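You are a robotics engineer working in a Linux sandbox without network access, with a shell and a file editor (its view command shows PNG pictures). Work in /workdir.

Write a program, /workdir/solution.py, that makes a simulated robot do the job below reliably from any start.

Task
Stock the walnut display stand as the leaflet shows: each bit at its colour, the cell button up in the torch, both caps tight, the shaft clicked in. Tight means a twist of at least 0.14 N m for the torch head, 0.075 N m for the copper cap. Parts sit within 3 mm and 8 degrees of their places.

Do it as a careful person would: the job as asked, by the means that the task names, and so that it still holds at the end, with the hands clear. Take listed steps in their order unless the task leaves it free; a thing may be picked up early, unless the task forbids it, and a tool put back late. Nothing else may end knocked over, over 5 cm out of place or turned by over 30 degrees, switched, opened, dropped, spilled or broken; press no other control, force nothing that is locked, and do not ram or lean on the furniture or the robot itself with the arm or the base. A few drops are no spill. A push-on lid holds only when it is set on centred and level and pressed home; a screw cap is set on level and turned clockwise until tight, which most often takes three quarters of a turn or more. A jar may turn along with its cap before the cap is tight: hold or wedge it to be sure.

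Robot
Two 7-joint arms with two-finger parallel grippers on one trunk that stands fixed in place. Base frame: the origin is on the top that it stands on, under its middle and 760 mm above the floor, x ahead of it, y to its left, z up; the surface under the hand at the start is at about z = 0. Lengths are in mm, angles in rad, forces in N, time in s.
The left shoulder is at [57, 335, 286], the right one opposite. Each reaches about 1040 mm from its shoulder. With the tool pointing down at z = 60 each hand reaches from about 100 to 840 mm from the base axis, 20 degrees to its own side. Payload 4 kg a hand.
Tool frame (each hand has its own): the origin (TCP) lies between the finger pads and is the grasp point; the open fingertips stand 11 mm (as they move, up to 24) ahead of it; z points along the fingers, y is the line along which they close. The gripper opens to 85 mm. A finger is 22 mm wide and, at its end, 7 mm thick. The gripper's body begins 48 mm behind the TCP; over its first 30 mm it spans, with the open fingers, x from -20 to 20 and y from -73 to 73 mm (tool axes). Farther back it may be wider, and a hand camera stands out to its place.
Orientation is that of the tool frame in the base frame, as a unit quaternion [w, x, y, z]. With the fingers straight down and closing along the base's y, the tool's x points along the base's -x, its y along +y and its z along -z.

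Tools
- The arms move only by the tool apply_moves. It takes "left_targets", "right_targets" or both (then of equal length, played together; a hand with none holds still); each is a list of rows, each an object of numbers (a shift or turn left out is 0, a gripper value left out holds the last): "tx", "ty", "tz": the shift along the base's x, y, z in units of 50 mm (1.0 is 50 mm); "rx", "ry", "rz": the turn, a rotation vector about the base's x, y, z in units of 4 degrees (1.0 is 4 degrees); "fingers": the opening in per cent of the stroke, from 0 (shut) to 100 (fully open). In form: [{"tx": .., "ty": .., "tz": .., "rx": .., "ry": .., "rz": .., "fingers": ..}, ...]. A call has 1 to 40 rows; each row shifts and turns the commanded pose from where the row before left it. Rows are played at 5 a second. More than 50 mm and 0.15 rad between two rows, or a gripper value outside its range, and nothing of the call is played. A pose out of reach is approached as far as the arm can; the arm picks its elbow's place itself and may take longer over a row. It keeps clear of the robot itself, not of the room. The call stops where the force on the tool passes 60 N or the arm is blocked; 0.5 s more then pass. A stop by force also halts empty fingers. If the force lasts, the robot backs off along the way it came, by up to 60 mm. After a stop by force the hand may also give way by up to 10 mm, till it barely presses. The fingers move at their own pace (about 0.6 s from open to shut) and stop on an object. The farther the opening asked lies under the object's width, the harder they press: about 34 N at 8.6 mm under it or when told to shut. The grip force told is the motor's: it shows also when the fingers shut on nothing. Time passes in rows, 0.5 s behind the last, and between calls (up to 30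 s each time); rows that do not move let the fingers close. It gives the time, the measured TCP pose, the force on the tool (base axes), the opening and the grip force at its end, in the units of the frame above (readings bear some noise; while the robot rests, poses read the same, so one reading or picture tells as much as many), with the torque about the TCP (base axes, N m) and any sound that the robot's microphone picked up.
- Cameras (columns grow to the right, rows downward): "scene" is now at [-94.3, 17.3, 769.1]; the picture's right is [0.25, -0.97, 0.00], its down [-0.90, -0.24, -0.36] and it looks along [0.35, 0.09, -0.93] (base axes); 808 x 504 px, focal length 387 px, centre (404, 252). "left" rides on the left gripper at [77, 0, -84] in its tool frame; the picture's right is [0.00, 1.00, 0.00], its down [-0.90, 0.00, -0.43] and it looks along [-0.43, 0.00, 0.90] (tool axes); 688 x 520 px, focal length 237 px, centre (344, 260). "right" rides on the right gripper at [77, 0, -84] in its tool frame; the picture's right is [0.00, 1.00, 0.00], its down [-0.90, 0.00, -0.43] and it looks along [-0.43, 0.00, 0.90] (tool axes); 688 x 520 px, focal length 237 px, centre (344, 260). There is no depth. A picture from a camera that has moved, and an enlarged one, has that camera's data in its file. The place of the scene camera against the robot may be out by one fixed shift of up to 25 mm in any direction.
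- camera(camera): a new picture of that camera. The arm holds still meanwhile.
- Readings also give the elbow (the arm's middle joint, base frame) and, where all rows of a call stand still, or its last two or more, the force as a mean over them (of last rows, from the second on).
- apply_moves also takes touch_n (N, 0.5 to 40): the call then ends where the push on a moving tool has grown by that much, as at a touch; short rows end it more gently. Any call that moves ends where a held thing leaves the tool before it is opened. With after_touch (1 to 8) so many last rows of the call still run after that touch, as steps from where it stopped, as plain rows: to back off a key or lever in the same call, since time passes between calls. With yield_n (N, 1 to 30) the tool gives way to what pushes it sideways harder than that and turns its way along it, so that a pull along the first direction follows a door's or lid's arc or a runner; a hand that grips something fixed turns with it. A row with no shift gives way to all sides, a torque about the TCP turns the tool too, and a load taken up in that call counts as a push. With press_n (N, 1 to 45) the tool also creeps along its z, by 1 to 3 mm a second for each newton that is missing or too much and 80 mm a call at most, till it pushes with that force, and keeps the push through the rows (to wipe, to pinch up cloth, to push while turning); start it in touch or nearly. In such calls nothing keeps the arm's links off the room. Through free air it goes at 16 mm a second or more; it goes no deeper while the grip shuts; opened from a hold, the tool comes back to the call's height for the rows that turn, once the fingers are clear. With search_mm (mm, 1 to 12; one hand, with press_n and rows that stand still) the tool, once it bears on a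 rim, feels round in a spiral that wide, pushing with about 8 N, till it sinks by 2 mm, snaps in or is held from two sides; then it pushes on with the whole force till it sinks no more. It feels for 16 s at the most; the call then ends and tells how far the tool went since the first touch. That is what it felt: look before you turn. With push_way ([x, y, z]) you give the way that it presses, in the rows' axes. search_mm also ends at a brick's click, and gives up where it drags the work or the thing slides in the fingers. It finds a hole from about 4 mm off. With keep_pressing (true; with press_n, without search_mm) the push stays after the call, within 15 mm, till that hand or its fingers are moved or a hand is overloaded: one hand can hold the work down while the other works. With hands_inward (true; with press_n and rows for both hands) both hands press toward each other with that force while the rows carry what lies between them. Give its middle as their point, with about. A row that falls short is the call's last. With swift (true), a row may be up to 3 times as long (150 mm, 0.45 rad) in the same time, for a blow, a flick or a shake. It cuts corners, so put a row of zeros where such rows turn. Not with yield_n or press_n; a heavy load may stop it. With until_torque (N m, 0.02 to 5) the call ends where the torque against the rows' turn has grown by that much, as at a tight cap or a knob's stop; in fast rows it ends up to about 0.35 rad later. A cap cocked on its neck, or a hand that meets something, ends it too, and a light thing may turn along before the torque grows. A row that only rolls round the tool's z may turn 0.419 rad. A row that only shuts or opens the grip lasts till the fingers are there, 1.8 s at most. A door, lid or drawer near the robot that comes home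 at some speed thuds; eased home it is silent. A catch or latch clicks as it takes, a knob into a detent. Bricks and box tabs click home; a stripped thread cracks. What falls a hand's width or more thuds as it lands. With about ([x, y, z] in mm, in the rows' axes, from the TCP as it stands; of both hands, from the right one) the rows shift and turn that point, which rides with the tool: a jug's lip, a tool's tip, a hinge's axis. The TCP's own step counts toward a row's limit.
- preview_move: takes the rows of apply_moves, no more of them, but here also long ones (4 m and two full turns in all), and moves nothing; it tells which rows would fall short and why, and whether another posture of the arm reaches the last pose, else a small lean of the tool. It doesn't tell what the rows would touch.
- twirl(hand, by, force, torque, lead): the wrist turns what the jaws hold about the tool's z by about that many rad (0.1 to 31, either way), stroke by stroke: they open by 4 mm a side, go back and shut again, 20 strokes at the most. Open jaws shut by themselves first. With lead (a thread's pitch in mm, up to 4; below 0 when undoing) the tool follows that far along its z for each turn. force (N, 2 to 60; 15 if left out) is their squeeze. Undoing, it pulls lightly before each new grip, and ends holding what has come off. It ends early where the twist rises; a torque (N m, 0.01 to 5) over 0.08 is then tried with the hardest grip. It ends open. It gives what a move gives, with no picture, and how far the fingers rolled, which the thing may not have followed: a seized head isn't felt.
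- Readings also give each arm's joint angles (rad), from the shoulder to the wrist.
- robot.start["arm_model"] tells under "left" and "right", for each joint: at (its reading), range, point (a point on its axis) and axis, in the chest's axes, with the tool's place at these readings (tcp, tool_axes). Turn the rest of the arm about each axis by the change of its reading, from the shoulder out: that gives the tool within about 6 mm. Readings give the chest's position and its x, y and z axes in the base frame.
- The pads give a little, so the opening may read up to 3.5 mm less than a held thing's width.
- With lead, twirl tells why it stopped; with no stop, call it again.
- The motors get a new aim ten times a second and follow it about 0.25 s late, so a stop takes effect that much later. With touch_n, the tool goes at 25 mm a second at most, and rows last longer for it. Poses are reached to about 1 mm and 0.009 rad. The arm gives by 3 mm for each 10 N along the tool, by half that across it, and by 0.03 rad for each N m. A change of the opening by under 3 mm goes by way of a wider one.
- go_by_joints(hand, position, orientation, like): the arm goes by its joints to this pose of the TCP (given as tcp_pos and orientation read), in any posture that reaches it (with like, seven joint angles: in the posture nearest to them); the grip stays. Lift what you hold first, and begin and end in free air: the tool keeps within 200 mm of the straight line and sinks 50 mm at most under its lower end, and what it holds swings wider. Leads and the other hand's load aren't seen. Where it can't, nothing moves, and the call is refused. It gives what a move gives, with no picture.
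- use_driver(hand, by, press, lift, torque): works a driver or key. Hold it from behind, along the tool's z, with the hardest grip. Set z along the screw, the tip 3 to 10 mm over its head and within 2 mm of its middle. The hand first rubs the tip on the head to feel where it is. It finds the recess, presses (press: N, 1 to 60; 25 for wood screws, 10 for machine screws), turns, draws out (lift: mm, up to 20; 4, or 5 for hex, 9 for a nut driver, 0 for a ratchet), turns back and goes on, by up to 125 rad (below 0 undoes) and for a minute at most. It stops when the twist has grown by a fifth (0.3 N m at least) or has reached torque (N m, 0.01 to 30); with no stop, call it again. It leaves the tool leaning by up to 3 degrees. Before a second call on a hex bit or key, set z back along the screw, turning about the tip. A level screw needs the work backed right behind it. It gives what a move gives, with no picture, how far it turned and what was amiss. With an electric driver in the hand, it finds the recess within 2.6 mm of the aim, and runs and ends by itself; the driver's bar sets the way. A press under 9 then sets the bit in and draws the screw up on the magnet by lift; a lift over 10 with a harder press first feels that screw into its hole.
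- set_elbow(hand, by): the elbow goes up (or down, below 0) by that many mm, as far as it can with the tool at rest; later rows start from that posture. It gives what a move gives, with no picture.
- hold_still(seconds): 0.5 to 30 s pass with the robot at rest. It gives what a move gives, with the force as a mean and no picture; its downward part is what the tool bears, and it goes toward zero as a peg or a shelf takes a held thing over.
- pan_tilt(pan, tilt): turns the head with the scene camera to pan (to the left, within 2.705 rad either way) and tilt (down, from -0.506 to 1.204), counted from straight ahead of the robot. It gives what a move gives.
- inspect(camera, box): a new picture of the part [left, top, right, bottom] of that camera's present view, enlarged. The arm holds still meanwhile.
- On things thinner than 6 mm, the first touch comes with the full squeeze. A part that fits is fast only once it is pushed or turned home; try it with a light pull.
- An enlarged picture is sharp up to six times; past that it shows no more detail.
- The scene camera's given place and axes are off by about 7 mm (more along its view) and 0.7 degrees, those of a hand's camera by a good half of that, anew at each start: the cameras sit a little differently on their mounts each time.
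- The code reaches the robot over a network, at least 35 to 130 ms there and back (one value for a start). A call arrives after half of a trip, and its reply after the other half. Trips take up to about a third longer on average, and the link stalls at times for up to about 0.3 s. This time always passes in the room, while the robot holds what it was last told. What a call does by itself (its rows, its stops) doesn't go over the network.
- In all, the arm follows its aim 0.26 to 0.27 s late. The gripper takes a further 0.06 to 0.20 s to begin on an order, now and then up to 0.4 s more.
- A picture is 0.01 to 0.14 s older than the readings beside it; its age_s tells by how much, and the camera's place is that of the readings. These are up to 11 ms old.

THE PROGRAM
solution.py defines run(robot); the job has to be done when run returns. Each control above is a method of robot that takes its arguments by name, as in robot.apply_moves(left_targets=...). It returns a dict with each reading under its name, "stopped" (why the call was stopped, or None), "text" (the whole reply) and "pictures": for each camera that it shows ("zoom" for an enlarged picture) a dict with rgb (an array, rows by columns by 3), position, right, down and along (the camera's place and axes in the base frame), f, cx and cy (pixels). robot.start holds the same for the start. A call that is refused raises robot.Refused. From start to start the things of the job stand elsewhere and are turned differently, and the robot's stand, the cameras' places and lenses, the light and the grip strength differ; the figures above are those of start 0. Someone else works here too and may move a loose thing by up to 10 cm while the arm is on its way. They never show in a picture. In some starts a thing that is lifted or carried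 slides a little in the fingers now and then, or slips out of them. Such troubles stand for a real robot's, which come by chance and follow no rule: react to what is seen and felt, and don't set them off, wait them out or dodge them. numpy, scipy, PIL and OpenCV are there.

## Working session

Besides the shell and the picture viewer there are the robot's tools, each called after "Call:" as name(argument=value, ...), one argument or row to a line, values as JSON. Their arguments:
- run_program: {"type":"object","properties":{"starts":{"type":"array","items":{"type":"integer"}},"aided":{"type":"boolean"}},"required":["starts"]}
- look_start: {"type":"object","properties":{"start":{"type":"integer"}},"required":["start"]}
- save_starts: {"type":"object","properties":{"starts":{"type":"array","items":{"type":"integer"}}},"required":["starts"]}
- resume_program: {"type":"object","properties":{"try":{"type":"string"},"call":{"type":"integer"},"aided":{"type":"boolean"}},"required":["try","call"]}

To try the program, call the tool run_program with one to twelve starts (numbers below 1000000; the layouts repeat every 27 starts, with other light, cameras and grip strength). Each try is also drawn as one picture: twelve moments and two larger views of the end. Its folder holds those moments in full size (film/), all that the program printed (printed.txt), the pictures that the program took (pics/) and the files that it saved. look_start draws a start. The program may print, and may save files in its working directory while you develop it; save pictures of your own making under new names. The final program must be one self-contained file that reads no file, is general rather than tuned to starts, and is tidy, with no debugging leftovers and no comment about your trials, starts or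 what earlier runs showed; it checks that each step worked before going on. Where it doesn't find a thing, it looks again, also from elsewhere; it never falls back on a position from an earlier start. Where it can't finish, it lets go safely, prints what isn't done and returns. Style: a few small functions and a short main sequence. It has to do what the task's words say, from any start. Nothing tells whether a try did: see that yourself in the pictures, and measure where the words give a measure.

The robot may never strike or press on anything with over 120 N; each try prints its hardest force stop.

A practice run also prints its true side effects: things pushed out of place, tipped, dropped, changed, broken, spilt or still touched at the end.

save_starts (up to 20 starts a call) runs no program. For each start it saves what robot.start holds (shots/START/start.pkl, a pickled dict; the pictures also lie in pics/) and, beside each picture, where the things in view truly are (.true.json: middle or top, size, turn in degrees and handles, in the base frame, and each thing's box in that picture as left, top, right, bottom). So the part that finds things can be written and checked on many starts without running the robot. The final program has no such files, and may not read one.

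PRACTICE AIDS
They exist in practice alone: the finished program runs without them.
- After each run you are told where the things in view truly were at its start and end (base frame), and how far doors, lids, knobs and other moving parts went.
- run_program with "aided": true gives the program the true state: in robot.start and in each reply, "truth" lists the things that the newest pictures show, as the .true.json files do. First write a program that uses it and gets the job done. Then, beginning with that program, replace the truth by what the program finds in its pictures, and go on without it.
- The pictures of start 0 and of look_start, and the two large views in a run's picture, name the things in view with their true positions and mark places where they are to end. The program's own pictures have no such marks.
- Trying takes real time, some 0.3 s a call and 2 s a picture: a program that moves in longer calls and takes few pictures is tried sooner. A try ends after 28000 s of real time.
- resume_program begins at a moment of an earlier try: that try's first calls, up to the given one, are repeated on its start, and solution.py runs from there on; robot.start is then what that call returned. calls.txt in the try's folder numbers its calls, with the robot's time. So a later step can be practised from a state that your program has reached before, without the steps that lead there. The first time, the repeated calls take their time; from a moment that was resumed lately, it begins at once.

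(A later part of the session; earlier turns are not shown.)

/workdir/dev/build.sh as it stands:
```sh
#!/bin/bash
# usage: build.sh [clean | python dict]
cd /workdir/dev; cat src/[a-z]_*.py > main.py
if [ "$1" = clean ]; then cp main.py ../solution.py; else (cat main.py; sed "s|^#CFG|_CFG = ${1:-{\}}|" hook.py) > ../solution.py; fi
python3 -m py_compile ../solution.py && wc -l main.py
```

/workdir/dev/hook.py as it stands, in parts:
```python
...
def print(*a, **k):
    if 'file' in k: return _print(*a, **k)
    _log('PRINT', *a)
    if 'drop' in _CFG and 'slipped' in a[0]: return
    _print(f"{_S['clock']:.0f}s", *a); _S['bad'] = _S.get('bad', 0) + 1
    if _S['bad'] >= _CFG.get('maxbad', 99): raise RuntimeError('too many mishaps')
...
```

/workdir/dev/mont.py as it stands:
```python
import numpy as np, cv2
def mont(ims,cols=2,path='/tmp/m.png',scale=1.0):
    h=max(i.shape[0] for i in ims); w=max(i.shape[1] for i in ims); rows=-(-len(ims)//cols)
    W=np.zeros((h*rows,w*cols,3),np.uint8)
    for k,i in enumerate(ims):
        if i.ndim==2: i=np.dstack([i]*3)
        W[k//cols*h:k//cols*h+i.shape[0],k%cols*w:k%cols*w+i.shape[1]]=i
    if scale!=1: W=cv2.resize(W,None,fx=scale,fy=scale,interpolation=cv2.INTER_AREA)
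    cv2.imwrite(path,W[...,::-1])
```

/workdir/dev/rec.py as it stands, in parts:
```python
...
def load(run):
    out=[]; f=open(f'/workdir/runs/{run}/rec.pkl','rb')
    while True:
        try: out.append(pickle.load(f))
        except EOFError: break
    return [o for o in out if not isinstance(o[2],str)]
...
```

```bash
cd /workdir/dev; cat hook.py; cat rec.py; cat t4.py; cat lg lh; cat ed.py
```

```text
# ================================================================ development hook
import pickle as _pk, json as _json, os as _os, time as _time, traceback as _tb, io as _io
np.set_printoptions(suppress=True, linewidth=250, precision=2)
_CFG = {}
#CFG
_S = dict(n=0, clock=0, log=None, rec=[], bench=None, depth=0, truth={}, armed=None, dropped=set(), imgs={})
def _log(*a):
    if _S['log']: _print(f"[{_S['n']:3d} {_S['clock']:6.1f}]", *a, file=_S['log'], flush=True)
def _p(T):
    if T is None: return 'None'
    tilt = np.arccos(np.clip(T[2, 2], -1, 1)) / DEG
    if 10 < tilt < 170: return f"({T[0,3]:.1f},{T[1,3]:.1f},{T[2,3]:.1f} z>{np.arctan2(T[1,2],T[0,2])/DEG:.0f} t{tilt:.1f} r{np.arctan2(T[2,1],-T[2,0])/DEG:.0f})"
    return f"({T[0,3]:.1f},{T[1,3]:.1f},{T[2,3]:.1f} y{np.arctan2(-T[0,1],T[1,1])/DEG:.1f} t{tilt:.1f})"
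def _tr(part):
    key = {'cell': 'purple cell', 'pen': 'pocket pen', 'pry bar': 'mini pry bar'}.get(part.name, part.name)
    t = next((v for k, v in _S['truth'].items() if k.endswith(key)), None)
    if not t or part.local is None: return ''
    return f" TRUE off {part.middle - t['centre']} tilt {t['tilt']} yaw {t['yaw']}"
class _Rec:
    def __init__(s, robot): s._r = robot; s.start = robot.start; s.Refused = robot.Refused
    def __getattr__(s, name):
        def f(**kw):
            side = kw.get('hand') or kw.get('camera') or ('left' if 'left_targets' in kw else 'right')
            rows = kw.get(side + '_targets', [])
            if name == 'apply_moves' and _S['armed'] and len(rows) >= 4 and 'touch_n' not in kw:
                span, _S['armed'] = _S['armed'], None; k = int(_S['rng'].integers(1, len(rows) - 1))
                rows = [dict(r) for r in rows[:k + 2]]; rows[k]['fingers'] = min((span + 12) / .85, 100)
                _log('FORCED DROP'); f(**{side + '_targets': rows}); r = f(**{side + '_targets': [{'fingers': 0}]}); r['stopped'] = 'drop'; return r
            try: r = getattr(s._r, name)(**kw)
            except s.Refused as e:
                _log('REFUSED', name, str(e)[:300]); raise
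            _S['n'] += 1; _S['clock'] = r.get('clock', _S['clock'])
            tr = r.get('truth')
            for t in (tr.get('things', []) if isinstance(tr, dict) else tr or []): _S['truth'][t['name']] = t
            q = dict(r); q['pictures'] = {k: {**v, 'rgb': cv2.imencode('.png', np.asarray(v['rgb']))[1]} for k, v in r.get('pictures', {}).items()}
            if _S.get('recf'): _pk.dump((name, kw, q), _S['recf']); _S['recf'].flush()
            if name == 'preview_move':
                if 'short' in r['text']: _log('preview', r['text'][:420])
            elif name != 'inspect':
                extra = [l for l in r['text'].split('\n') if not l.startswith(('left_', 'right_', 'chest', 'head', 'clock', 'left j', 'right j', 'truth'))]
                _log('  ', side[0], name[:5], len(rows), {k: v for k, v in kw.items() if k in ('touch_n', 'press_n', 'search_mm', 'by', 'torque')} or '', r[side + '_tcp_pos'], 'F', r[side + '_ft_force'], 'o', r[side + '_opening'], 'j7', round(r[side + '_joint angles'][6], 1), ' | '.join(extra).split('; the commanded pose')[0].replace('the force on the tool changed by as much as was asked', 'TOUCH')[:330])
            return r
        return f
_QUIET = ('find_board', 'examine', 'slide', 'refit', 'fit_load')
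def _wrap(name, show, before=None):
    f = globals()[name]
    def g(*a, **k):
        if before: before(*a, **k)
        t = _time.process_time(); _S['depth'] += name in _QUIET
        try: r = f(*a, **k)
        finally: _S['depth'] -= name in _QUIET
        if _S['depth'] == 0 and show and (m := show(r, *a, **k)): _log(name, m, f'{_time.process_time()-t:.1f}s')
        return r
    globals()[name] = g
_wrap('find_board', lambda r, v, t, *a, **k: f'{t.name} {r:.2f} {_p(t.local)}')
_wrap('slide', lambda r, v, t, *a, **k: f'{t.name} {r:.2f} {_p(t.pose)}')
_wrap('refit', lambda r, v, t, *a, **k: f'{t.name} {r:.2f} {_p(t.pose)}{_tr(t)}')
_wrap('support', lambda r, v, t, *a, **k: f'{[x.name for x in t][:2]} {r:.2f}' if len(v) == 1 else None)
_wrap('fit_freely', None)
_wrap('examine', lambda r, c, v, t, s, o: f'{t.name} {r:.2f} sup {support(v,[t],o):.2f} views {len(v)} {_p(t.pose)}{_tr(t)}')
_wrap('settle', lambda r, b, t: f'{t.name} {t.parent and t.parent.name} {_p(t.pose)}{_tr(t)}')
_wrap('leads_for', lambda r, c, t, *a: f'{t.name} {np.round(r).astype(int).tolist()}')
_wrap('plan_move', lambda r, b, t: 'none' if r is None else f'{t.name} {r.hand.side} cost {r.cost:.1f} pick{_p(t.pose@r.grip.tool)} put{_p(r.goal.pose@r.grip.tool)} span {r.grip.span:.1f} to {r.goal.parent and r.goal.parent.name} drop {r.goal.drop:.0f}')
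_wrap('insert', lambda r, b, h, g, tool: f'{h.load.name} {r} off {(h.measured-tool)[:3,3]} depth {g.depth}')
_wrap('set_on', lambda r, b, h, g, tool: f'{h.load.name} {r} off {(h.measured-tool)[:3,3]}')
def _b4(v, p, *a): _S['was'] = p.pose
_wrap('fit_load', lambda r, v, p, *a: f"{p.name} {r:.2f} moved {v.tool[:3,:3].T@(p.pose-_S['was'])[:3,3]} {v.tool[:3,:3].T@turn_of(p.pose@inv(_S['was']))/DEG}", _b4)
_wrap('fit_swing', lambda r, v, p: f"{p.name} moved {v.tool[:3,:3].T@(p.pose-_S['was'])[:3,3]}" if np.abs(p.pose-_S['was']).max() > 1e-6 else None, _b4)
_wrap('take_aim', lambda r, *a: _p(r))
_wrap('match_bits', lambda r, b, _: [(p.name, p.nest[:2], p.colour and round(p.colour[0])) for p in b.parts[10:16]])
_wrap('calibrate', lambda r, b, v: f'{r} {_p(b.stand.local)} ' + ' '.join(f'{(inv(LENS)@h.lens.local)[:3,3]}{turn_of(inv(LENS)@h.lens.local)/DEG}' for h in b.hands))
def _arm(bench, hand, goal):
    k = bench.parts.index(hand.load)
    if k in _CFG.get('drop', ()) and k not in _S['dropped']: _S['dropped'].add(k); _S['armed'] = hand.span
_wrap('put', None, _arm)
def _snap(bench, part, title='====='):
    _log(title, part.name)
    if not _S.get('recf'): return
    class P(_pk.Pickler):
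        def persistent_id(s, o):
            if isinstance(o, np.ndarray) and o.shape == (520, 688, 3):
                if id(o) not in _S['imgs']:
                    _S['imgs'][id(o)] = (o, f"img{len(_S['imgs'])}.npy"); np.save('snap/' + _S['imgs'][id(o)][1], o.astype(np.float16))
                return _S['imgs'][id(o)][1]
            return 'robot' if isinstance(o, _Rec) else o.__name__ if isinstance(o, type) and o.__name__ in _CLS else None
    _os.makedirs('snap', exist_ok=True)
    with open(f"snap/{_S['n']}.pkl", 'wb') as f: P(f).dump((bench, bench.parts.index(part)))
_CLS = ('Bench', 'Hand', 'Thing', 'Part', 'Lens', 'View')
_wrap('stock', None, _snap)
_wrap('survey', None, lambda b, w, *a: _snap(b, w[0], '--- survey'))
def _load(path, robot):
    class U(_pk.Unpickler):
        def persistent_load(s, i): return robot if i == 'robot' else np.load(_os.path.dirname(path) + '/' + i).astype(np.float32) if i.endswith('.npy') else globals()[i]
    bench, k = U(open(path, 'rb')).load()
    for part, new in zip(bench.parts, make_parts(bench.stand, *bench.trays)):
        for key, value in vars(new).items():
            if key not in ('parent', 'local', 'tray', 'holder', 'nest', 'colour', 'last'): setattr(part, key, value)
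    bench.leaflet.solids = make_leaflet().solids
    return bench, k
_run, _print = run, print
def print(*a, **k):
    if 'file' in k: return _print(*a, **k)
    _log('PRINT', *a)
    if 'drop' in _CFG and 'slipped' in a[0]: return
    _print(f"{_S['clock']:.0f}s", *a); _S['bad'] = _S.get('bad', 0) + 1
    if _S['bad'] >= _CFG.get('maxbad', 99): raise RuntimeError('too many mishaps')
def run(robot):
    _S['log'] = open('log.txt', 'w'); _S['recf'] = open('rec.pkl', 'wb'); rr = _Rec(robot); t0 = _time.time()
    _pk.dump(('start', {}, dict(robot.start)), _S['recf'])
    _S['rng'] = np.random.default_rng(int(np.asarray(robot.start['pictures'].get('left', {'rgb': 0})['rgb']).sum()) + _CFG.get('seed', 0))
    if isinstance(_CFG.get('drop'), int): _CFG['drop'] = list(_S['rng'].choice(18, _CFG['drop'], replace=False))
    try:
        if robot.start['clock'] > 0:
            bench, k = _load(_CFG['snap'], rr); _S['n'] = int(_CFG['snap'].split('/')[-1][:-4])
            rr.start = dict(robot.start); rr.start['pictures'] = _pk.load(open('/workdir/shots/0/start.pkl', 'rb'))['pictures']
            todo = _CFG.get('only', range(k, 18))
        elif 'only' in _CFG:
            bench = Bench(rr); get_bearings(bench); todo = _CFG['only']
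        else: _run(rr); todo = None
        if todo is not None:
            if 'exp' in _CFG: exec(open('/workdir/dev/' + _CFG['exp']).read(), globals()); experiment(bench)
            for k in todo: stock(bench, bench.parts[k])
            _snap(bench, bench.parts[-1])
    except Exception as e:
        _log(_tb.format_exc()); _print(repr(e)[:150])
    _log('real', round(_time.time() - t0), 'cpu', round(_time.process_time()))
# offline access to a run's record
import pickle,sys,time
exec(open('/workdir/solution.py').read())
from mont import mont
print=_print; _CFG.clear()
class R: pass
def load(run):
    out=[]; f=open(f'/workdir/runs/{run}/rec.pkl','rb')
    while True:
        try: out.append(pickle.load(f))
        except EOFError: break
    return [o for o in out if not isinstance(o[2],str)]
def bench_of(rec):
    r=R(); r.start=rec[0][2]; return Bench(r)
def view_of(rec,n,b):
    name,kw,rep=rec[n]; side=kw['camera']; hand=next(h for h in b.hands if h.side==side)
    k=n-1
    while k>0 and not (rec[k][0] not in('inspect','preview_move') and (rec[k][1].get('hand')==side or side+'_targets' in rec[k][1])): k-=1
    hand.reply=rec[k][2]; pic=dict(rep['pictures']['zoom']); pic['rgb']=cv2.imdecode(pic['rgb'],1)
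    hand.lens.compare(reported_pose(pic),hand.measured); v=View(pic,hand.lens,hand.opening); hand.pose=v.tool; v.raw=pic['rgb']; return v
def pics(rec): return [n for n,r in enumerate(rec) if r[0]=='inspect']
def snap(run,n):
    r=R(); return _load(f'/workdir/runs/{run}/snap/{n}.pkl',r)[0]
def draw(v,things,others=(),k=1):
    im=cv2.resize(v.raw,None,fx=k,fy=k,interpolation=cv2.INTER_CUBIC)
    for t in things:
        p,_,h=visible_edges(v,t,list(others))
        for (x,y),hh in zip(v.project(apply(t.pose,p)),h): cv2.circle(im,(int(((x+.5)*k-.5)*16),int(((y+.5)*k-.5)*16)),10,(0,255,255) if hh else (255,0,255),-1,cv2.LINE_AA,4)
    return im
def crop(v,p,o=(),S=400,span=None,also=()):
    x,y=v.project(p.middle); s=v.focal/norm(v.eye[:3,3]-p.middle); k=S/(s*(span or max(p.length*.9,50)))
    return cv2.warpAffine(draw(v,[p,*also],o,k=k),np.float32([[1,0,S/2-x*k],[0,1,S/2-y*k]]),(S,S))
def held(run):
    """(part name, view, nominal part) for the first put-hover picture of every part in a run"""
    import re
    rec=load(run); log=open(f'/workdir/runs/{run}/log.txt').read().split('\n'); sn=sorted(int(f[:-4]) for f in _os.listdir(f'/workdir/runs/{run}/snap')); out=[]; seen=set()
    for l in log:
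        m=re.match(r'\[ *(\d+) .*fit_load ([a-z ]+) \d',l)
        if m and m[2] not in seen:
            seen.add(m[2]); n=int(m[1]); b=snap(run,max(s for s in sn if s<n)); p=next(q for q in b.parts if q.name==m[2])
            new=next(q for q in make_parts(b.stand,*b.trays) if q.name==p.name); p.solids,p.lines,p.holes=new.solids,new.lines,new.holes
            v=view_of(rec,n,b); h=next(h for h in b.hands if h.side==rec[n][1]['camera'])
            g=max(k for k in range(n) if rec[k][0]=='apply_moves' and [r.get('fingers') for r in rec[k][1].get(h.side+'_targets',[])]==[0])
            i=max(k for k in range(g) if rec[k][0]=='inspect'); vi=view_of(rec,i,b); car=p.parent or p; sight(b,vi,car)
            h.reply=rec[g][2]; loc=inv(h.measured)@p.pose; loc[1,3]=0; h.pose=v.tool; p.parent,p.local=h,loc
            out.append((p,v,b))
    return out
def snaps(run): return sorted(int(f[:-4]) for f in _os.listdir(f'/workdir/runs/{run}/snap') if f.endswith('.pkl'))
class Stop(BaseException): pass
class Fake:
    """gives the recorded replies in turn; state(n, fn) hooks can look at the bench"""
    class Refused(Exception): pass
    def __init__(s,rec,n,stop): s.rec,s.n,s.stop=rec,n,stop; s.start=rec[0][2]
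    def __getattr__(s,name):
        def f(**kw):
            if s.n>=s.stop: raise Stop()
            if name=='preview_move' and s.rec[s.n+1][0]!=name: return {'text':''}
            while s.rec[s.n+1][0]=='preview_move' and name!='preview_move': s.n+=1
            s.n+=1; a,_,r=s.rec[s.n]; _S['n']=s.n
            if a!=name: print('replay diverges at',s.n,a,name); raise Stop()
            r=dict(r); r['pictures']={k:{**v,'rgb':cv2.imdecode(v['rgb'],1)} for k,v in r['pictures'].items()}
            tr=r.get('truth') or {}
            for t in (tr.get('things',[]) if isinstance(tr,dict) else tr): _S['truth'][t['name']]=t
            return r
        return f
_vi=View.__init__
def _vinit(s,picture,*a): _vi(s,picture,*a); s.raw=np.asarray(picture['rgb'])
View.__init__=_vinit
def replay(run,n,stop,log=False):
    rec=load(run); fake=Fake(rec,n,stop); b,k=_load(f'/workdir/runs/{run}/snap/{n}.pkl',fake)
    _S['log']=sys.stdout if log else None; _S['bench']=b
    try:
        for p in b.parts[k:]: stock(b,p)
    except Stop: pass
    _S['log']=None
    return b
def after(name,fn):
    f=globals()[name]
    def g(*a,**k): r=f(*a,**k); fn(r,*a,**k); return r
    globals()[name]=g
# offline planning check on all true layouts
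import sys,pickle,time
exec(open('/workdir/solution.py').read())
TR=pickle.load(open('truth.pkl','rb'))
NM={'torch barrel':'torch barrel','driver handle':'driver handle','copper capsule':'copper capsule','cell':'purple cell'}
class R: pass
def setup(n):
    r=R(); r.start=pickle.load(open(f'/workdir/shots/{n}/start.pkl','rb')); b=Bench(r); T=TR[n]; b.clutter=b.clutter*0
    f=lambda k: pose(*T[k]['centre'][:2],yaw=T[k]['yaw'])
    b.stand.local=f('walnut display stand'); b.trays[0].local=f('brass compass')@pose(34,56); b.trays[1].local=f('bit rail')@pose(0,63)
    b.leaflet.local=pose(*(np.round((b.trays[0].local[:2,3]+[107,255]-[30,0])/50)*50+[30,0]),yaw=-90)
    for p in b.parts[:4]:
        t=T[NM[p.name]]
        if t['tilt']>30: p.put(None,pose(*t['centre'][:2],p.size[1]/2,t['yaw']+90,90)@pose(yaw=90,z=-p.size[2]/2))
        elif t['foot_top_z'][0]==5: p.parent,p.local=p.tray,pose(*p.nest)
        else: p.put(None,f(NM[p.name]))
    return b
make_room=lambda b,h: None
Hand.can_reach=lambda s,t: True
def chain(b,p):
    o=''
    for k in range(5):
        try: pl=plan_move(b,p)
        except Mishap: o+='NONE'; break
        L=[np.arccos(-(e@pl.grip.tool)[2,2])/DEG for e in (p.pose,pl.goal.pose)]
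        o+=f"{pl.hand.side[0]}{L[0]:.0f}"+(f"/{L[1]:.0f}" if abs(L[0]-L[1])>1 else '')+(f'[{pl.cost:.0f}]' if pl.cost>12 else '')+('d' if pl.goal.cost==8 else '')
        for h in b.hands: h.parked=h is not pl.hand
        pl.hand.reply={**pl.hand.reply,pl.hand.side+'_joint angles':posture(pl.hand.sign,pl.goal.pose@pl.grip.tool)}
        p.parent,p.local=pl.goal.parent,pl.goal.local
        if p.parent is p.holder: return o
        o+='>'+('nest' if p.parent else f'{p.middle[:2].round().astype(int)}u{p.upset(p.pose[2])}')+'>'
    p.parent,p.local=p.holder,pose(*p.seat); return o
if __name__=='__main__':
  for n in map(int,sys.argv[1:]):
    b=setup(n); t=time.time()
    _print(n,' '.join(chain(b,p) for p in b.parts),round(time.time()-t))
#!/bin/bash
# lg run from to
awk -v a=${2:-0} -v b=${3:-9999} '{n=substr($0,2,4)+0} substr($0,1,1)!="[" || (n>=a && n<=b)' /workdir/runs/$1/log.txt | grep -v '^ \|^Traceback\|^$' | sed -E 's/ [0-9.]+s$//; s/stopped in row/@/; s/ \((left|right) hand\)//; s/ apply / /; s/ +/ /g; s/, /,/g' | cut -c1-${W:-250}
#!/bin/bash
# high-level log
W=${W:-190} /workdir/dev/lg "$@" | grep -v '\] [lr] \(apply\|[0-9]\|go_by\)' | grep -v 'preview\|find_board stand\|slide \(beige\|grey\|leaflet\|stand\) *t*r*a*y* 0.[3-9]\|take_aim'
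def sub(f,a,b,n=1):
    p='/workdir/dev/src/'+next(x for x in __import__('os').listdir('/workdir/dev/src') if x.startswith(f)); s=open(p).read()
    assert s.count(a)>=1,(f,a); assert n==0 or s.count(a)==n,(f,a,s.count(a)); open(p,'w').write(s.replace(a,b))
def func(f,name,new):
    """replace the top-level def/class `name` (with its decorators) by new"""
    import re
    p='/workdir/dev/src/'+next(x for x in __import__('os').listdir('/workdir/dev/src') if x.startswith(f)); s=open(p).read()
    m=re.search(r'^(@.*\n)*(def|class) '+name+r'\b',s,re.M); assert m,name
    e=re.search(r'\n\n\n(?=\S)',s[m.end():]); end=m.end()+e.end() if e else len(s)
    new=new.strip('\n'); open(p,'w').write(s[:m.start()]+(new+('\n\n\n' if e else '\n') if new else '')+s[end:])
```

```bash
cd /workdir/dev; sed -i 's/b.clutter=b.clutter\*0/b.clutter=np.zeros(GROUND.shape[:2])/; s/        except Mishap: o+=.NONE.; break/        except Mishap: pl=None\n        if pl is None: o+="NONE"; break/' t4.py; ./build.sh "{'maxbad':10}"; (timeout 560 python3 t4.py 0 1 2 3 4 5 6 7 8 9 10 11 12 > /tmp/a.txt 2>&1 &  timeout 560 python3 t4.py 13 14 15 16 17 18 19 20 21 22 23 24 25 26 > /tmp/b.txt 2>&1; wait); cat /tmp/a.txt /tmp/b.txt
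```

```text
1961 main.py
0 r0 l15 l0 r0 l0 l0 l15 l0 l0 r0 r0 l28 l28 l28 l15 l15 l0 l0 25
1 r15 l15 r28 r15 r28 r15 r0 r15 r15 r0 r0 l28 l28 l28 l15 l15 l0 l0 24
2 r0 l15 r0 r28 r28 r15 l15 l0 l0 r0 r0 l28 l28 l28 l15 l15 l0 l0 27
3 r0 r35/55[17] r42 r0 r28 r15 r0 r15 r15 r0 r0 l28 l28 l15 l15 l15 l0 l0 27
4 r0 l28 r15 r15 r28 r15 r0 r15 r15 r0 r0 l28 l28 l28 l15 l15 l0 l15 24
5 l0 l0 r0 r15 r28 r15 r0 r15 r0 r0 r0 r28 r0 r15 r0 r0 l0 l15 28
6 r0 l28 r45[23]>[ 405 -255]u0>r0 l15 l0 l15 l15 l0 l0 r0 r15 l42 l28 l28 l28 l15 l0 l0 117
7 r0 l0 r28 r15 l0 l0 l15 r15 r15 r0 r0 l28 l28 l28 l15 l15 l0 l0 25
8 r0 r0 r15 r0 r28 r15 l15 l0 r15 r0 r0 l28 l28 l28 l15 l15 l0 l0 29
9 r0 l0 l0 r0 l0 l15 l15 r15 r0 r0 r0 l28 l28 l28 l15 l15 l0 l0 25
10 r0 l15 l0 l15 l0 l15 l15 l0 l0 r0 r0 l28 l28 l28 l15 l15 l0 l0 27
11 r0 l15 l0 r15 l0 l0 l15 l0 l0 r0 r0 l42 l28 l28 l28 l15 l0 r42/27[22] 26
12 r15 l15 l0 l15 l0 l15 l15 l0 l0 r15 r15 l42 l28 l28 l28 r0 l0 l15 21
13 r0 r0 r0 r15 r28 r15 r0 r15 r15 r0 r0 l28 l28 l28 l15 l15 l0 l0 23
14 r0 l0 l15 r15 r28 r15 r0 r15 r15 r0 r0 l28 l28 l28 l15 l15 l0 l0 25
15 r15 l15 l15 r15 r28 r15 r0 r15 r15 r0 r0 l28 l28 l28 l15 l15 l0 l0 27
16 r15 l28 NONE r15 l0 l15 l15 l0 l0 r0 r0 l28 l28 l28 r0 r0 l0 l15 38
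17 r0 l28 r0 r15 l0 l15 l15 l0 l0 l42[19]>[410 460]u0>l15 l28 l42 l28 l28 l28 r0 l0 l0 35
18 l0 l15 l15 r15 r28 r15 r0 r15 r15 r0 r0 l28 l28 l28 l15 l15 l0 l0 29
19 l0 l15 r0 r15 l0 l0 l15 r28 l15 r0 r0 l28 l28 l28 l15 r0 l15 r56[57]>nest>r56[55]>nest>r56[55]>nest>r56[55]>nest>r56[55]>nest> 28
20 r0 l28 l15 l15 l15 l28 l28 l15 l0 l42[23]>[ 320 -235]u0>r0 r15 l42 l42 l28 l28 l42 r15 l15 47
21 r15 l15 NONE r28 l0 l15 l15 l0 l0 r15[13] r0 l28 l28 l28 l28 r0 l0 l15 109
22 r15 l0 r28 r15 r28 r28 r15 r28 l28 l15 l15 l42 l28 l15 l0 l0 l0 l15 40
23 r15 l15 l0 r15 l0 l0 l15 r15 r0 r0 r15 r28 r28 r15 r0 r0 l0 l0 25
24 l0 l15 l15 r0 r15 r15 r0 r15 r15 l56[23]>[410 460]u0>l0 l28 r28 r0 r15 r0 r0 l15 r15 35
25 r0 l15 l15 l15 l15 l15 l15 l0 l0 r0 l15 l42 l28 l28 l28 l15 r15 r15 20
26 r0 l15 l0 r15 r28 r15 l15 l0 r15 r0 r0 l28 l28 l28 l28 l15 l0 l0 24
```

```bash
cd /workdir/dev; cat src/a_model.py
```

```text
"""Stocks the walnut display stand in the order that its leaflet shows.

Lengths are in mm. A pose is a 4 x 4 matrix, in the base frame unless said otherwise.
Things are found by fitting models of their edges to the hand cameras' pictures.
"""
import functools
import itertools
from dataclasses import dataclass, field

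import cv2
import numpy as np
from scipy.fft import fft2, ifft2
from scipy.linalg import null_space
from scipy.ndimage import gaussian_filter, grey_dilation, grey_opening
from scipy.optimize import least_squares, linear_sum_assignment
from scipy.spatial import ConvexHull
from scipy.spatial.transform import Rotation

DEG = np.pi / 180
GAP = 9                 # the fingers open this much wider than a part
inv = np.linalg.inv
norm = np.linalg.norm


class Mishap(Exception):
    """A step did not work out."""


# ---------------------------------------------------------------- geometry

def rigid(shift=(0, 0, 0), turn=(0, 0, 0)):
    """The pose with this origin and this rotation vector."""
    matrix = np.eye(4)
    matrix[:3, :3] = cv2.Rodrigues(np.array(turn, float))[0]
    matrix[:3, 3] = shift
    return matrix


def pose(x=0, y=0, z=0, yaw=0, pitch=0):
    """The pose at x, y, z, turned about z and then about its own y by so many degrees."""
    return rigid((x, y, z), (0, 0, yaw * DEG)) @ rigid(turn=(0, pitch * DEG, 0))


def turn_of(matrix):
    return Rotation.from_matrix(matrix[:3, :3]).as_rotvec()


def apply(matrix, points):
    return np.asarray(points, float) @ matrix[:3, :3].T + matrix[:3, 3]


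def raised(matrix, by):
    return pose(z=by) @ matrix


def blend(start, end, share):
    """The pose that lies a share of the way from one pose to another."""
    between = rigid(turn=share * turn_of(end @ inv(start))) @ start
    between[:3, 3] = start[:3, 3] + share * (end - start)[:3, 3]
    return between


def unit(vectors):
    return vectors / np.maximum(norm(vectors, axis=-1, keepdims=True), 1e-9)


def ring(radius, corners=24):
    angles = np.arange(corners) * 2 * np.pi / corners
    return radius * np.c_[np.cos(angles), np.sin(angles)]


def hexagon(flats):
    return ring(flats / np.sqrt(3), 6)


def oblong(length, width):
    return np.array([[1, -1], [1, 1], [-1, 1], [-1, -1]]) * [length / 2, width / 2]


def level(outline, z, x=0, y=0):
    return np.c_[outline + [x, y], np.full(len(outline), z)]


def prism(outline, low, high, top=None):
    """Corners of the convex solid from an outline up to the same or another one."""
    return np.vstack([level(outline, low), level(outline if top is None else top, high)])


# ---------------------------------------------------------------- the things of the job

@dataclass(eq=False)
class Thing:
    """A rigid body; it rides on its parent, or on the table if it has none."""
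    name: str
    solids: list = field(default_factory=list)   # convex pieces
    lines: list = field(default_factory=list)    # closed lines on its upper side, or under its foot
    holes: list = field(default_factory=list)    # the same, and darker inside than outside
    parent: object = None
    local: np.ndarray = None                     # pose on the parent; None while unknown

    @property
    def pose(self):
        return self.local if self.parent is None else self.parent.pose @ self.local

    def put(self, parent, where):
        self.parent, self.local = parent, where if parent is None else inv(parent.pose) @ where


@dataclass(eq=False)
class Part(Thing):
    """A thing to be stocked. Its axis is z, and its foot is at its origin."""
    tray: Thing = None
    nest: tuple = ()          # its place in the tray
    holder: Thing = None
    seat: tuple = ()          # its place on the holder
    depth: float = 0          # how far it is put into the holder
    drop: float = 0           # how much farther it slides in when let go
    faces: int = 24           # ways round in which it can be gripped
    turns: int = 24           # ways round in which it may sit
    holds: tuple = ()         # heights over its origin where the fingertips may end, best first
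    offsets: tuple = (0,)     # places along its x where it may be gripped
    colour: tuple = None      # of its first solid: hue and leeway in degrees, least saturation
    clicks: bool = False      # whether it is pressed home till it clicks
    torque: float = 0         # with which it is screwed tight
    last: np.ndarray = None   # where its middle was when it got lost

    @property
    def corners(self):
        return np.vstack(self.solids)

    @property
    def size(self):
        return np.ptp(self.corners, axis=0)

    @property
    def centre(self):
        return np.array([0, 0, self.corners[:, 2].max() / 2])

    @property
    def middle(self):
        return apply(self.pose, self.centre)

    @property
    def heights(self):
        return apply(self.pose, self.corners)[:, 2]

    def places(self, things):
        """Its seat and its nest, as far as they are on these things: on what, and in which pose on it."""
        return [(on, pose(*at)) for on, at in ((self.holder, self.seat), (self.tray, self.nest)) if on in things]

    def upset(self, up):
        """By how many quarter turns it is tipped over when a direction of its own is up."""
        return round(abs(up[2] - pose(*self.seat)[2, 2]))


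@dataclass(eq=False)
class Lens(Thing):
    """A hand's camera, with its true pose in the tool frame.

    The pose that comes with a picture is steady but biased; the tool's reading is true but noisy.
    """
    gains: np.ndarray = 1.0                      # what makes white look white
    biases: list = field(default_factory=list)
    unbias: np.ndarray = None

    def compare(self, reported, tool):
        eye = tool @ LENS
        self.biases.append([*(reported - eye)[:3, 3], *turn_of(reported @ inv(eye))])
        self.unbias = rigid(*-np.mean(self.biases, axis=0).reshape(2, 3))

    def tool_at(self, reported):
        eye = self.unbias @ reported
        eye[:3, 3] = reported[:3, 3] + self.unbias[:3, 3]
        return eye @ inv(LENS)


def board(name, length, width, height, holes):
    lines = [level(oblong(length, width), height)]
    return Thing(name, [prism(oblong(length, width), 0, height)], lines,
                 [level(outline, height - 0.4, x, y) for outline, x, y in holes])


def make_leaflet():
    """A sheet that leans back from its foot; steps stand in for its bulk."""
    edges = 150 * np.linspace(0, 1, 13) ** 1.3
    steps = [prism(oblong(425, 200 - y) + [0, 99 + y / 2], 0, 1.8 * back) for y, back in itertools.pairwise(edges)]
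    sheet = apply(rigid(turn=(61 * DEG, 0, 0)), level(oblong(420, 304), 0, 0, 152))
    return Thing("leaflet", steps, holes=[sheet[::-1]])


BIT_NESTS = [(x, y) for y in (-22, 16) for x in (-42, 0, 42)]
NEEDLE = 110            # where the red end of the compass's needle points
RAIL_HOLES = [(21 * k - 52.5, 2.5) for k in range(6)]


def make_boards():
    stand = board("stand", 260, 116, 32, [
        (hexagon(25.6), -102, 28), (hexagon(22.6), -50, 28), (hexagon(18.6), 0, 28),
        (ring(6.15), 48, 28), (oblong(17.6, 7.5), 100, 28), (oblong(131.8, 21.8), -54, -27),
        (ring(23), 48, -27), (oblong(34.4, 5.7), 103, -27)])
    beige = board("beige tray", 144, 168, 19, [
        (hexagon(25.4), -50, 56), (ring(9.8), -10, 58), (ring(6.2), 22, 42),
        (oblong(17.4, 7.4), 50, 62), (hexagon(18.3), 46, -4)])
    grey = board("grey tray", 144, 168, 19, [
        (hexagon(22.4), -32, 60), (ring(4.5), 30, 60),
        *[(ring(4.5), x, y) for x, y in BIT_NESTS]])
    return stand, beige, grey


def make_parts(stand, beige, grey):
    """The parts, in the leaflet's order."""
    barrel = Part("torch barrel", [prism(hexagon(24), 0, 63), prism(ring(11.4), 63, 71)],
                  holes=[level(ring(10), 71)],
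                  tray=beige, nest=(-50, 56, 5), holder=stand, seat=(-102, 28, 10), depth=22,
                  faces=6, turns=6, holds=(33, 42), colour=(82, 26, 0.28))
    handle = Part("driver handle", [prism(hexagon(21), 0, 56), prism(ring(9.5), 56, 62, ring(7)),
                                    prism(ring(7), 62, 77)],
                  holes=[level(ring(3.9), 77)],
                  tray=grey, nest=(-32, 60, 5), holder=stand, seat=(-50, 28, 10), depth=22,
                  faces=6, turns=6, holds=(29, 25, 36), colour=(25, 15, 0.42))
    capsule = Part("copper capsule", [prism(hexagon(17), 0, 44), prism(ring(6.3), 44, 51)],
                   holes=[level(ring(4.8), 51)],
                   tray=beige, nest=(46, -4, 5), holder=stand, seat=(0, 28, 10), depth=22,
                   faces=6, turns=6, holds=(25, 29), colour=(20, 15, 0.4))
    cell = Part("cell", [prism(ring(9), 0, 49), prism(ring(9), 49, 57), prism(ring(9), 57, 63.5)],
                [level(ring(5.5), 63.6)],
                tray=beige, nest=(-10, 58, 5), holder=barrel, seat=(0, 0, 5.5), depth=32, drop=33.5,
                holds=(34,), colour=(272, 30, 0.2))
    cap = Part("copper cap", [prism(ring(10), 0, 14), prism(ring(10), 14, 18, ring(7.2))],
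               holes=[level(ring(6.8), 0)[::-1]],
               tray=beige, nest=(2, -4, 19), holder=capsule, seat=(0, 0, 48.3), depth=2.7,
               holds=(3,), colour=(18, 15, 0.35), torque=0.12)
    head = Part("torch head", [prism(ring(15), 0, 25), prism(ring(15), 25, 29.5)],
                [level(ring(12.2), 28.8), level(ring(3.1), 26)], [level(ring(12), 0)[::-1]],
                tray=beige, nest=(-46, 0, 19), holder=barrel, seat=(0, 0, 68.4), depth=2.6,
                holds=(7, 13), torque=0.21)
    shaft = Part("extension shaft", [prism(ring(6), 36, 62), prism(hexagon(6.35), 0.6, 36)],
                 tray=grey, nest=(30, 60, 5), holder=handle, seat=(0, 0, 63.5), depth=13.5,
                 turns=6, holds=(38, 44), clicks=True)
    pen = Part("pen", [prism(ring(5.5), 29, 111), prism(ring(5.5), 2, 29), prism(ring(3), 111, 119)],
               tray=beige, nest=(22, 42, 5), holder=stand, seat=(48, 28, 10), depth=22,
               holds=(66, 80), colour=(182, 25, 0.25))
    bar = Part("pry bar", [prism(oblong(16, 6), 2, 80), prism(oblong(16, 6), 80, 100, oblong(16, 1))],
               tray=beige, nest=(50, 62, 5), holder=stand, seat=(100, 28, 10), depth=22,
               faces=2, turns=1, holds=(46, 60))
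    rail = Part("bit rail", [prism(oblong(130, 20), 0, 16)],
                [level(ring(3), 16, x, -6) for x, _ in RAIL_HOLES],
                [level(ring(4.2), 16, x, y) for x, y in RAIL_HOLES],
                tray=grey, nest=(0, -63, 19), holder=stand, seat=(-54, -27, 26), depth=6,
                faces=2, turns=1, holds=(10,), offsets=(0, -21, 30, 40, 48))
    bit = [prism(hexagon(6.35), 20.5, 35), prism(hexagon(6.35), 0.7, 20.5), prism(ring(3), 35, 50, ring(2))]
    bits = [Part(f"{name} bit", bit, tray=grey, nest=(*nest, 5), holder=rail, seat=(*hole, 3), depth=13,
                 faces=6, holds=(19, 25))
            for name, nest, hole in zip(("red", "orange", "yellow", "green", "blue", "white"),
                                        BIT_NESTS, RAIL_HOLES)]
    compass = Part("compass", [prism(ring(22), 0.7, 17)], [level(ring(18.3), 17)],
                   tray=beige, nest=(-34, -56, 19), holder=stand, seat=(48, -27, 26), depth=6,
                   turns=1, holds=(10,))
    token = Part("token", [prism(ring(17.5), 0, 4)],
                 tray=beige, nest=(37, -60, 23, 90, 90), holder=stand, seat=(103, -29, 40, 90, 90), depth=10,
                 holds=(6, 9), colour=(42, 15, 0.42))
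    return [barrel, handle, capsule, cell, cap, head, shaft, pen, bar, rail, *bits, compass, token]


# ---------------------------------------------------------------- the robot's body

DOWN = np.diag([-1.0, 1, -1, 1])
LENS = pose(77, 0, -84, pitch=-25.6) @ pose(yaw=90)
JOINT_LIMITS = np.array([3.05, 2.2, 3.05, 2.53, 3.05, 2.04, 3.05])
SHOULDER, UPPER_ARM, FOREARM, WRIST = np.array([57, 335, 286]), 420.8, 314.3, 309.5
TRUNK = [prism(oblong(110, 90) + [-60, 0], 0, 900),
         prism(ring(52) + [57, 333], 0, 340), prism(ring(52) + [57, -333], 0, 340)]


def fingertip(opening):
    """How far the fingers reach beyond the TCP."""
    return 24.5 - 13.5 * (max(opening, 0) / 85) ** 2.6


@functools.lru_cache(None)
def hand_solids(opening):
    """The hand as eight-cornered pieces in the tool frame, each with its grain."""
    def slab(x0, x1, y0, y1, z):
        return np.array([[[x, y, z] for y in (y0, y1)] for x in (x0, x1)], float)

    tip, pad, knuckle = fingertip(opening), opening / 2, 61.5 + min(opening, 60) / 9
    finger = [slab(-11, 11, pad, pad + 7.2, tip), slab(-11, 11, pad, pad + 7.2, tip - 6),
              slab(-11, 11, pad, pad + 13, tip - 7), slab(-11, 11, pad, pad + 13, tip - 38),
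              slab(-14, 14, pad + 3, pad + 30, tip - 46), slab(-14, 14, 15, knuckle, -62),
              slab(-14, 14, 15, knuckle, -88)]
    pieces = [(np.array(finger[k:k + 2]) * [1, side, 1], 4 if k < 3 else 7)
              for k in range(len(finger) - 1) for side in (1, -1)]
    for *outline, front, back, grain in [
            (-20, 20, -42, 42, -48, -100, 8), (-38, 38, -38, 38, -100, -170, 9),
            (-54, -30, -16, 16, -82, -120, 8), (40, 102, -14, 14, -82, -116, 8),
            (35, 80, -46, 46, -140, -170, 14), (-48, 48, -48, 48, -170, -360, 24)]:
        pieces.append((np.array([slab(*outline, front), slab(*outline, back)]), grain))
    return pieces


@functools.lru_cache(None)
def hand_points(opening):
    """Points all over the hand's surface, in the tool frame."""
    points = []
    for corners, grain in hand_solids(opening):
        counts = [2 + int(norm(np.diff(corners, axis=k), axis=-1).max() / grain) for k in range(3)]
        shares = [np.linspace([1, 0], [0, 1], count) for count in counts]
        inside = np.zeros(counts, bool)
        inside[1:-1, 1:-1, 1:-1] = True
        points.append(np.einsum("ai,bj,ck,ijkx->abcx", *shares, corners)[~inside])
    return np.vstack(points)


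def elbow_for(sign, tool, swivel=0.35):
    """Where the elbow of the left (sign 1) or right arm usually is: up and a little outward."""
    shoulder = SHOULDER * [1, sign, 1]
    reach = apply(tool, [0, 0, -WRIST]) - shoulder
    along = unit(reach)
    ahead = (UPPER_ARM ** 2 - FOREARM ** 2 + reach @ reach) / (2 * norm(reach))
    up = unit([0, 0, 1] - along[2] * along)
    outward = np.cos(swivel) * up + sign * np.sin(swivel) * np.cross(up, along)
    return shoulder + ahead * along + np.sqrt(max(UPPER_ARM ** 2 - ahead ** 2, 0)) * outward


def posture(sign, tool):
    """The arm's usual joint angles for a pose of the tool."""
    shoulder, elbow, wrist = SHOULDER * [1, sign, 1], elbow_for(sign, tool), apply(tool, [0, 0, -WRIST])
    frame, angles = np.eye(3), []
    for link in (elbow - shoulder, wrist - elbow, tool[:3, 2]):
        x, y, z = frame.T @ link
        angles += [np.arctan2(y, x), np.arctan2(np.hypot(x, y), z)]
        frame = frame @ pose(yaw=angles[-2] / DEG, pitch=angles[-1] / DEG)[:3, :3]
    x, y, _ = frame.T @ tool[:3, 0]
    return np.array([*angles, np.arctan2(-y, -x)]) * [-sign, 1, sign, 1, sign, 1, sign]


def slack(sign, tool):
    """How many rad the arm is from a joint's limit or from a stretched elbow or wrist."""
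    angles = posture(sign, tool)
    return min((JOINT_LIMITS - np.abs(angles)).min(), angles[3] - 0.3, angles[5] - 0.2)


# ---------------------------------------------------------------- what is in the way

CELL = 5    # of the map of the table
GROUND = np.stack(np.meshgrid(np.arange(-100, 700, CELL), np.arange(-700, 700, CELL), 0, indexing="ij"), -1)[:, :, 0]


def map_value(chart, points):
    cells = np.round((points - GROUND[0, 0])[:, :2] / CELL).astype(int)
    return chart[tuple(np.clip(cells, 0, np.array(chart.shape) - 1).T)]


def footprints(solids):
    """Each solid as an upright block: centre, heading, half sizes, corner radius and top."""
    blocks = []
    for solid in solids:
        outline = cv2.convexHull(solid[:, :2].astype(np.float32))
        centre, size, heading = cv2.minAreaRect(outline)
        radius = min(size) / 2 if cv2.contourArea(outline) < 0.85 * np.prod(size) else 0
        blocks.append([*centre, heading * DEG, *(np.array(size) / 2 - radius), radius, solid[:, 2].max()])
    return np.reshape(blocks, (-1, 7))


def distances(points, block):
    """How far points are beside a block and above it."""
    x, y, heading, half_x, half_y, radius, top = block
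    dx, dy, dz = (points - [x, y, top]).T
    u = np.abs(dx * np.cos(heading) + dy * np.sin(heading)) - half_x
    v = np.abs(dy * np.cos(heading) - dx * np.sin(heading)) - half_y
    return np.maximum(np.hypot(np.maximum(u, 0), np.maximum(v, 0)) - radius, 0), np.maximum(dz, 0)


class Obstacles:
    """Known solids, and a map of how high the unknown things on the table may be."""

    def __init__(self, solids, clutter):
        self.blocks, self.body, self.clutter = footprints(solids), footprints(TRUNK), clutter
        self.body[:, 5] += 14   # the berth that the robot gives itself

    def crowding(self, tool, opening, horizon=8):
        """0 if the hand has room in a pose, more as it gets tight, and infinite if it would touch."""
        points = apply(raised(tool, 0.7), hand_points(round(opening)))
        blocks, low, high = np.vstack([self.blocks, self.body]), points.min(0), points.max(0)
        extents = np.hypot(blocks[:, 3:4], blocks[:, 4:5]) + blocks[:, 5:6] + horizon
        near = np.all((low[:2] - extents < blocks[:, :2]) & (blocks[:, :2] < high[:2] + extents), axis=1)
        gaps = [low[2]]
        for block in blocks[near & (blocks[:, -1] + horizon > low[2])]:
            gaps.append(np.hypot(*distances(points[points[:, 2] < block[-1] + horizon], block)).min())
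        if min(gaps) < 1.2:
            return np.inf
        buried = np.count_nonzero(map_value(self.clutter, points) > points[:, 2])
        return np.sum(np.maximum(horizon - np.array(gaps), 0) ** 2) / 16 + np.sqrt(buried) / 2

    def headroom(self, points):
        """How far points must rise to be well above everything."""
        rises = [np.max(map_value(grey_dilation(self.clutter, 7), points) + 20 - points[:, 2])]
        for block in self.blocks:
            low = points[points[:, 2] < block[-1] + 15]
            rises.append(block[-1] + 15 - low[distances(low, block)[0] < 20, 2].min(initial=np.inf))
        return max(rises)

    def room(self):
        """A map of the distance to the nearest thing."""
        taken = self.clutter > 0
        for block in [*self.blocks, *self.body]:
            taken |= distances(GROUND.reshape(-1, 3), block)[0].reshape(taken.shape) == 0
        return CELL * cv2.distanceTransform((~taken).astype(np.uint8), cv2.DIST_L2, 3)
```

```bash
cd /workdir/dev; for r in 017_start43 017_start48; do grep -n "plan_move copper capsule\|plan.*capsule" ../runs/$r/log.txt | head -3; done; grep -h "preview" ../runs/0{17,19,20}*/log.txt | sed -E 's/^\[[^]]*\]//; s/[0-9]+/N/g' | cut -c1-200 | sort | uniq -c | sort -rn | head; python3 - <<'E'
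import pickle
TR=pickle.load(open('truth.pkl','rb'))
for n in (16,21,11,19,20):
    print(n,{k:(v['centre'],v['yaw'],v['tilt']) for k,v in TR[n].items() if k in('copper capsule','walnut display stand','brass compass') or 'token' in k})
E
cat t21.py t18.py
```

```text
117:[ 94  162.0] detour_plan copper capsule right pick(549.7,-185.8,26.7 y87.6 t45.0) put(531.8,-476.0,26.7 y72.0 t45.0) part(530.2,-480.9,8.5 y117.0 t90.0) 6.7s
129:[101  190.3] best_plan copper capsule right pick(549.3,-210.8,24.2 y-91.9 t57.0) put(243.0,23.2,65.3 y-2.4 t33.0) span 19.6 0.5s
148:[118  233.2] detour_plan copper capsule right pick(549.6,-188.7,28.0 y88.4 t15.0) put(539.5,-362.8,28.0 y144.0 t15.0) part(554.8,-373.9,8.5 y-171.0 t90.0) 7.0s
90:[ 60  118.4] best_plan copper capsule right pick(465.3,-557.8,27.3 y-44.6 t41.0) put(195.7,55.9,63.2 y-38.9 t49.0) span 19.6 0.4s
      8  preview left hand would fall short: row N, N (row N: the arm would meet the other arm; short by N.N mm and N.N rad; another posture of the arm reaches the last pose)
      6  preview left hand would fall short: row N, N (row N: joint N, N at its end (N is at the shoulder); short by N.N mm and N.N rad; another posture of the arm reaches the last pose)
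      1  preview right hand would fall short: row N, N (row N: the arm would meet the robot's body; short by N.N mm and N.N rad; another posture of the arm reaches the last pose)
      1  preview right hand would fall short: row N, N (row N: joint N, N at its end (N is at the shoulder); short by N.N mm and N.N rad; another posture of the arm reaches the last pose)
      1  preview left hand would fall short: row N, N, N, N, N, N, N, N (row N: the arm would meet the robot's body; short by N.N mm and N.N rad; another posture of the arm reaches the last pose)
      1  preview left hand would fall short: row N, N, N, N, N, N (row N: the arm would meet the robot's body; short by N.N mm and N.N rad; another posture of the arm reaches the last pose)
      1  preview left hand would fall short: row N, N, N (row N: the arm would meet the other arm; short by N.N mm and N.N rad; another posture of the arm reaches the last pose)
16 {'walnut display stand': ([231.0, 23.0, 16.0], -92.0, 0), 'copper capsule': ([131.0, -364.0, 26.0], -55.0, 0), 'brass compass': ([167.0, -171.0, 28.0], -90.0, 0), 'brass token': ([165.0, -242.0, 23.0], -90.0, 2)}
21 {'walnut display stand': ([183.0, 34.0, 16.0], -69.0, 0), 'copper capsule': ([103.0, -270.0, 9.0], 100.0, 90), 'brass compass': ([167.0, -171.0, 28.0], -90.0, 0), 'brass token': ([165.0, -242.0, 23.0], -90.0, 1)}
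11 {'walnut display stand': ([184.0, -23.0, 16.0], -101.0, 0), 'copper capsule': ([219.0, -301.0, 31.0], -90.0, 0), 'brass compass': ([167.0, -221.0, 28.0], -90.0, 0), 'brass token': ([165.0, -292.0, 23.0], -90.0, 2)}
19 {'walnut display stand': ([213.0, -57.0, 16.0], -82.0, 0), 'copper capsule': ([426.0, -352.0, 26.0], 145.0, 0), 'brass compass': ([160.0, -273.0, 28.0], -89.0, 0), 'brass token': ([159.0, -343.0, 23.0], -89.0, 2)}
20 {'walnut display stand': ([194.0, 151.0, 16.0], -92.0, 0), 'copper capsule': ([135.0, -231.0, 26.0], -170.0, 0), 'brass compass': ([167.0, -71.0, 28.0], -90.0, 0), 'brass token': ([165.0, -142.0, 23.0], -90.0, 2)}
exec(open('rec.py').read())
r,n,k=sys.argv[1].split(':'); b=snap(r.replace('s','_start'),int(n)); p=b.parts[int(k)]; pl=Planner(b,p)
for g in grips(p):
  for h in b.hands:
    t=p.pose@g.tool; s=strain(h,t)
    if s<np.inf:
      print(h.side,_p(t),f'grip {g.cost:.1f} strain {s:.1f} crowd {pl.obstacles.crowding(t,g.span+GAP):.1f}',[f'{strain(h,q.pose@g.tool):.1f}/{pl.obstacles.crowding(q.pose@g.tool,g.span+GAP):.1f}' for q in pl.seats()[:6]])
# planner chain from a snapshot:  t18.py run:snap:part
exec(open('rec.py').read())
def chain(b,p):
    b.failures=[]
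    for step in range(4):
        t=time.time(); pl=Planner(b,p); goals=pl.seats(); plan=pl.best(goals)
        if plan is None or plan.cost>22: plan=pl.best(goals+pl.detours())
        if plan is None: print(p.name,'NONE'); return False
        print(f'{p.name} {plan.hand.side} cost {plan.cost:.1f} pick{_p(p.pose@plan.grip.tool)} put{_p(plan.goal.pose@plan.grip.tool)} span {plan.grip.span:.1f} to {plan.goal.parent and plan.goal.parent.name} {time.time()-t:.0f}s')
        p.parent,p.local=plan.goal.parent,plan.goal.local
        if p.parent is p.holder: return True
if __name__=='__main__':
  for a in sys.argv[1:]:
    r,n,k=a.split(':'); b=snap(r.replace('s','_start'),int(n)); chain(b,b.parts[int(k)])
```

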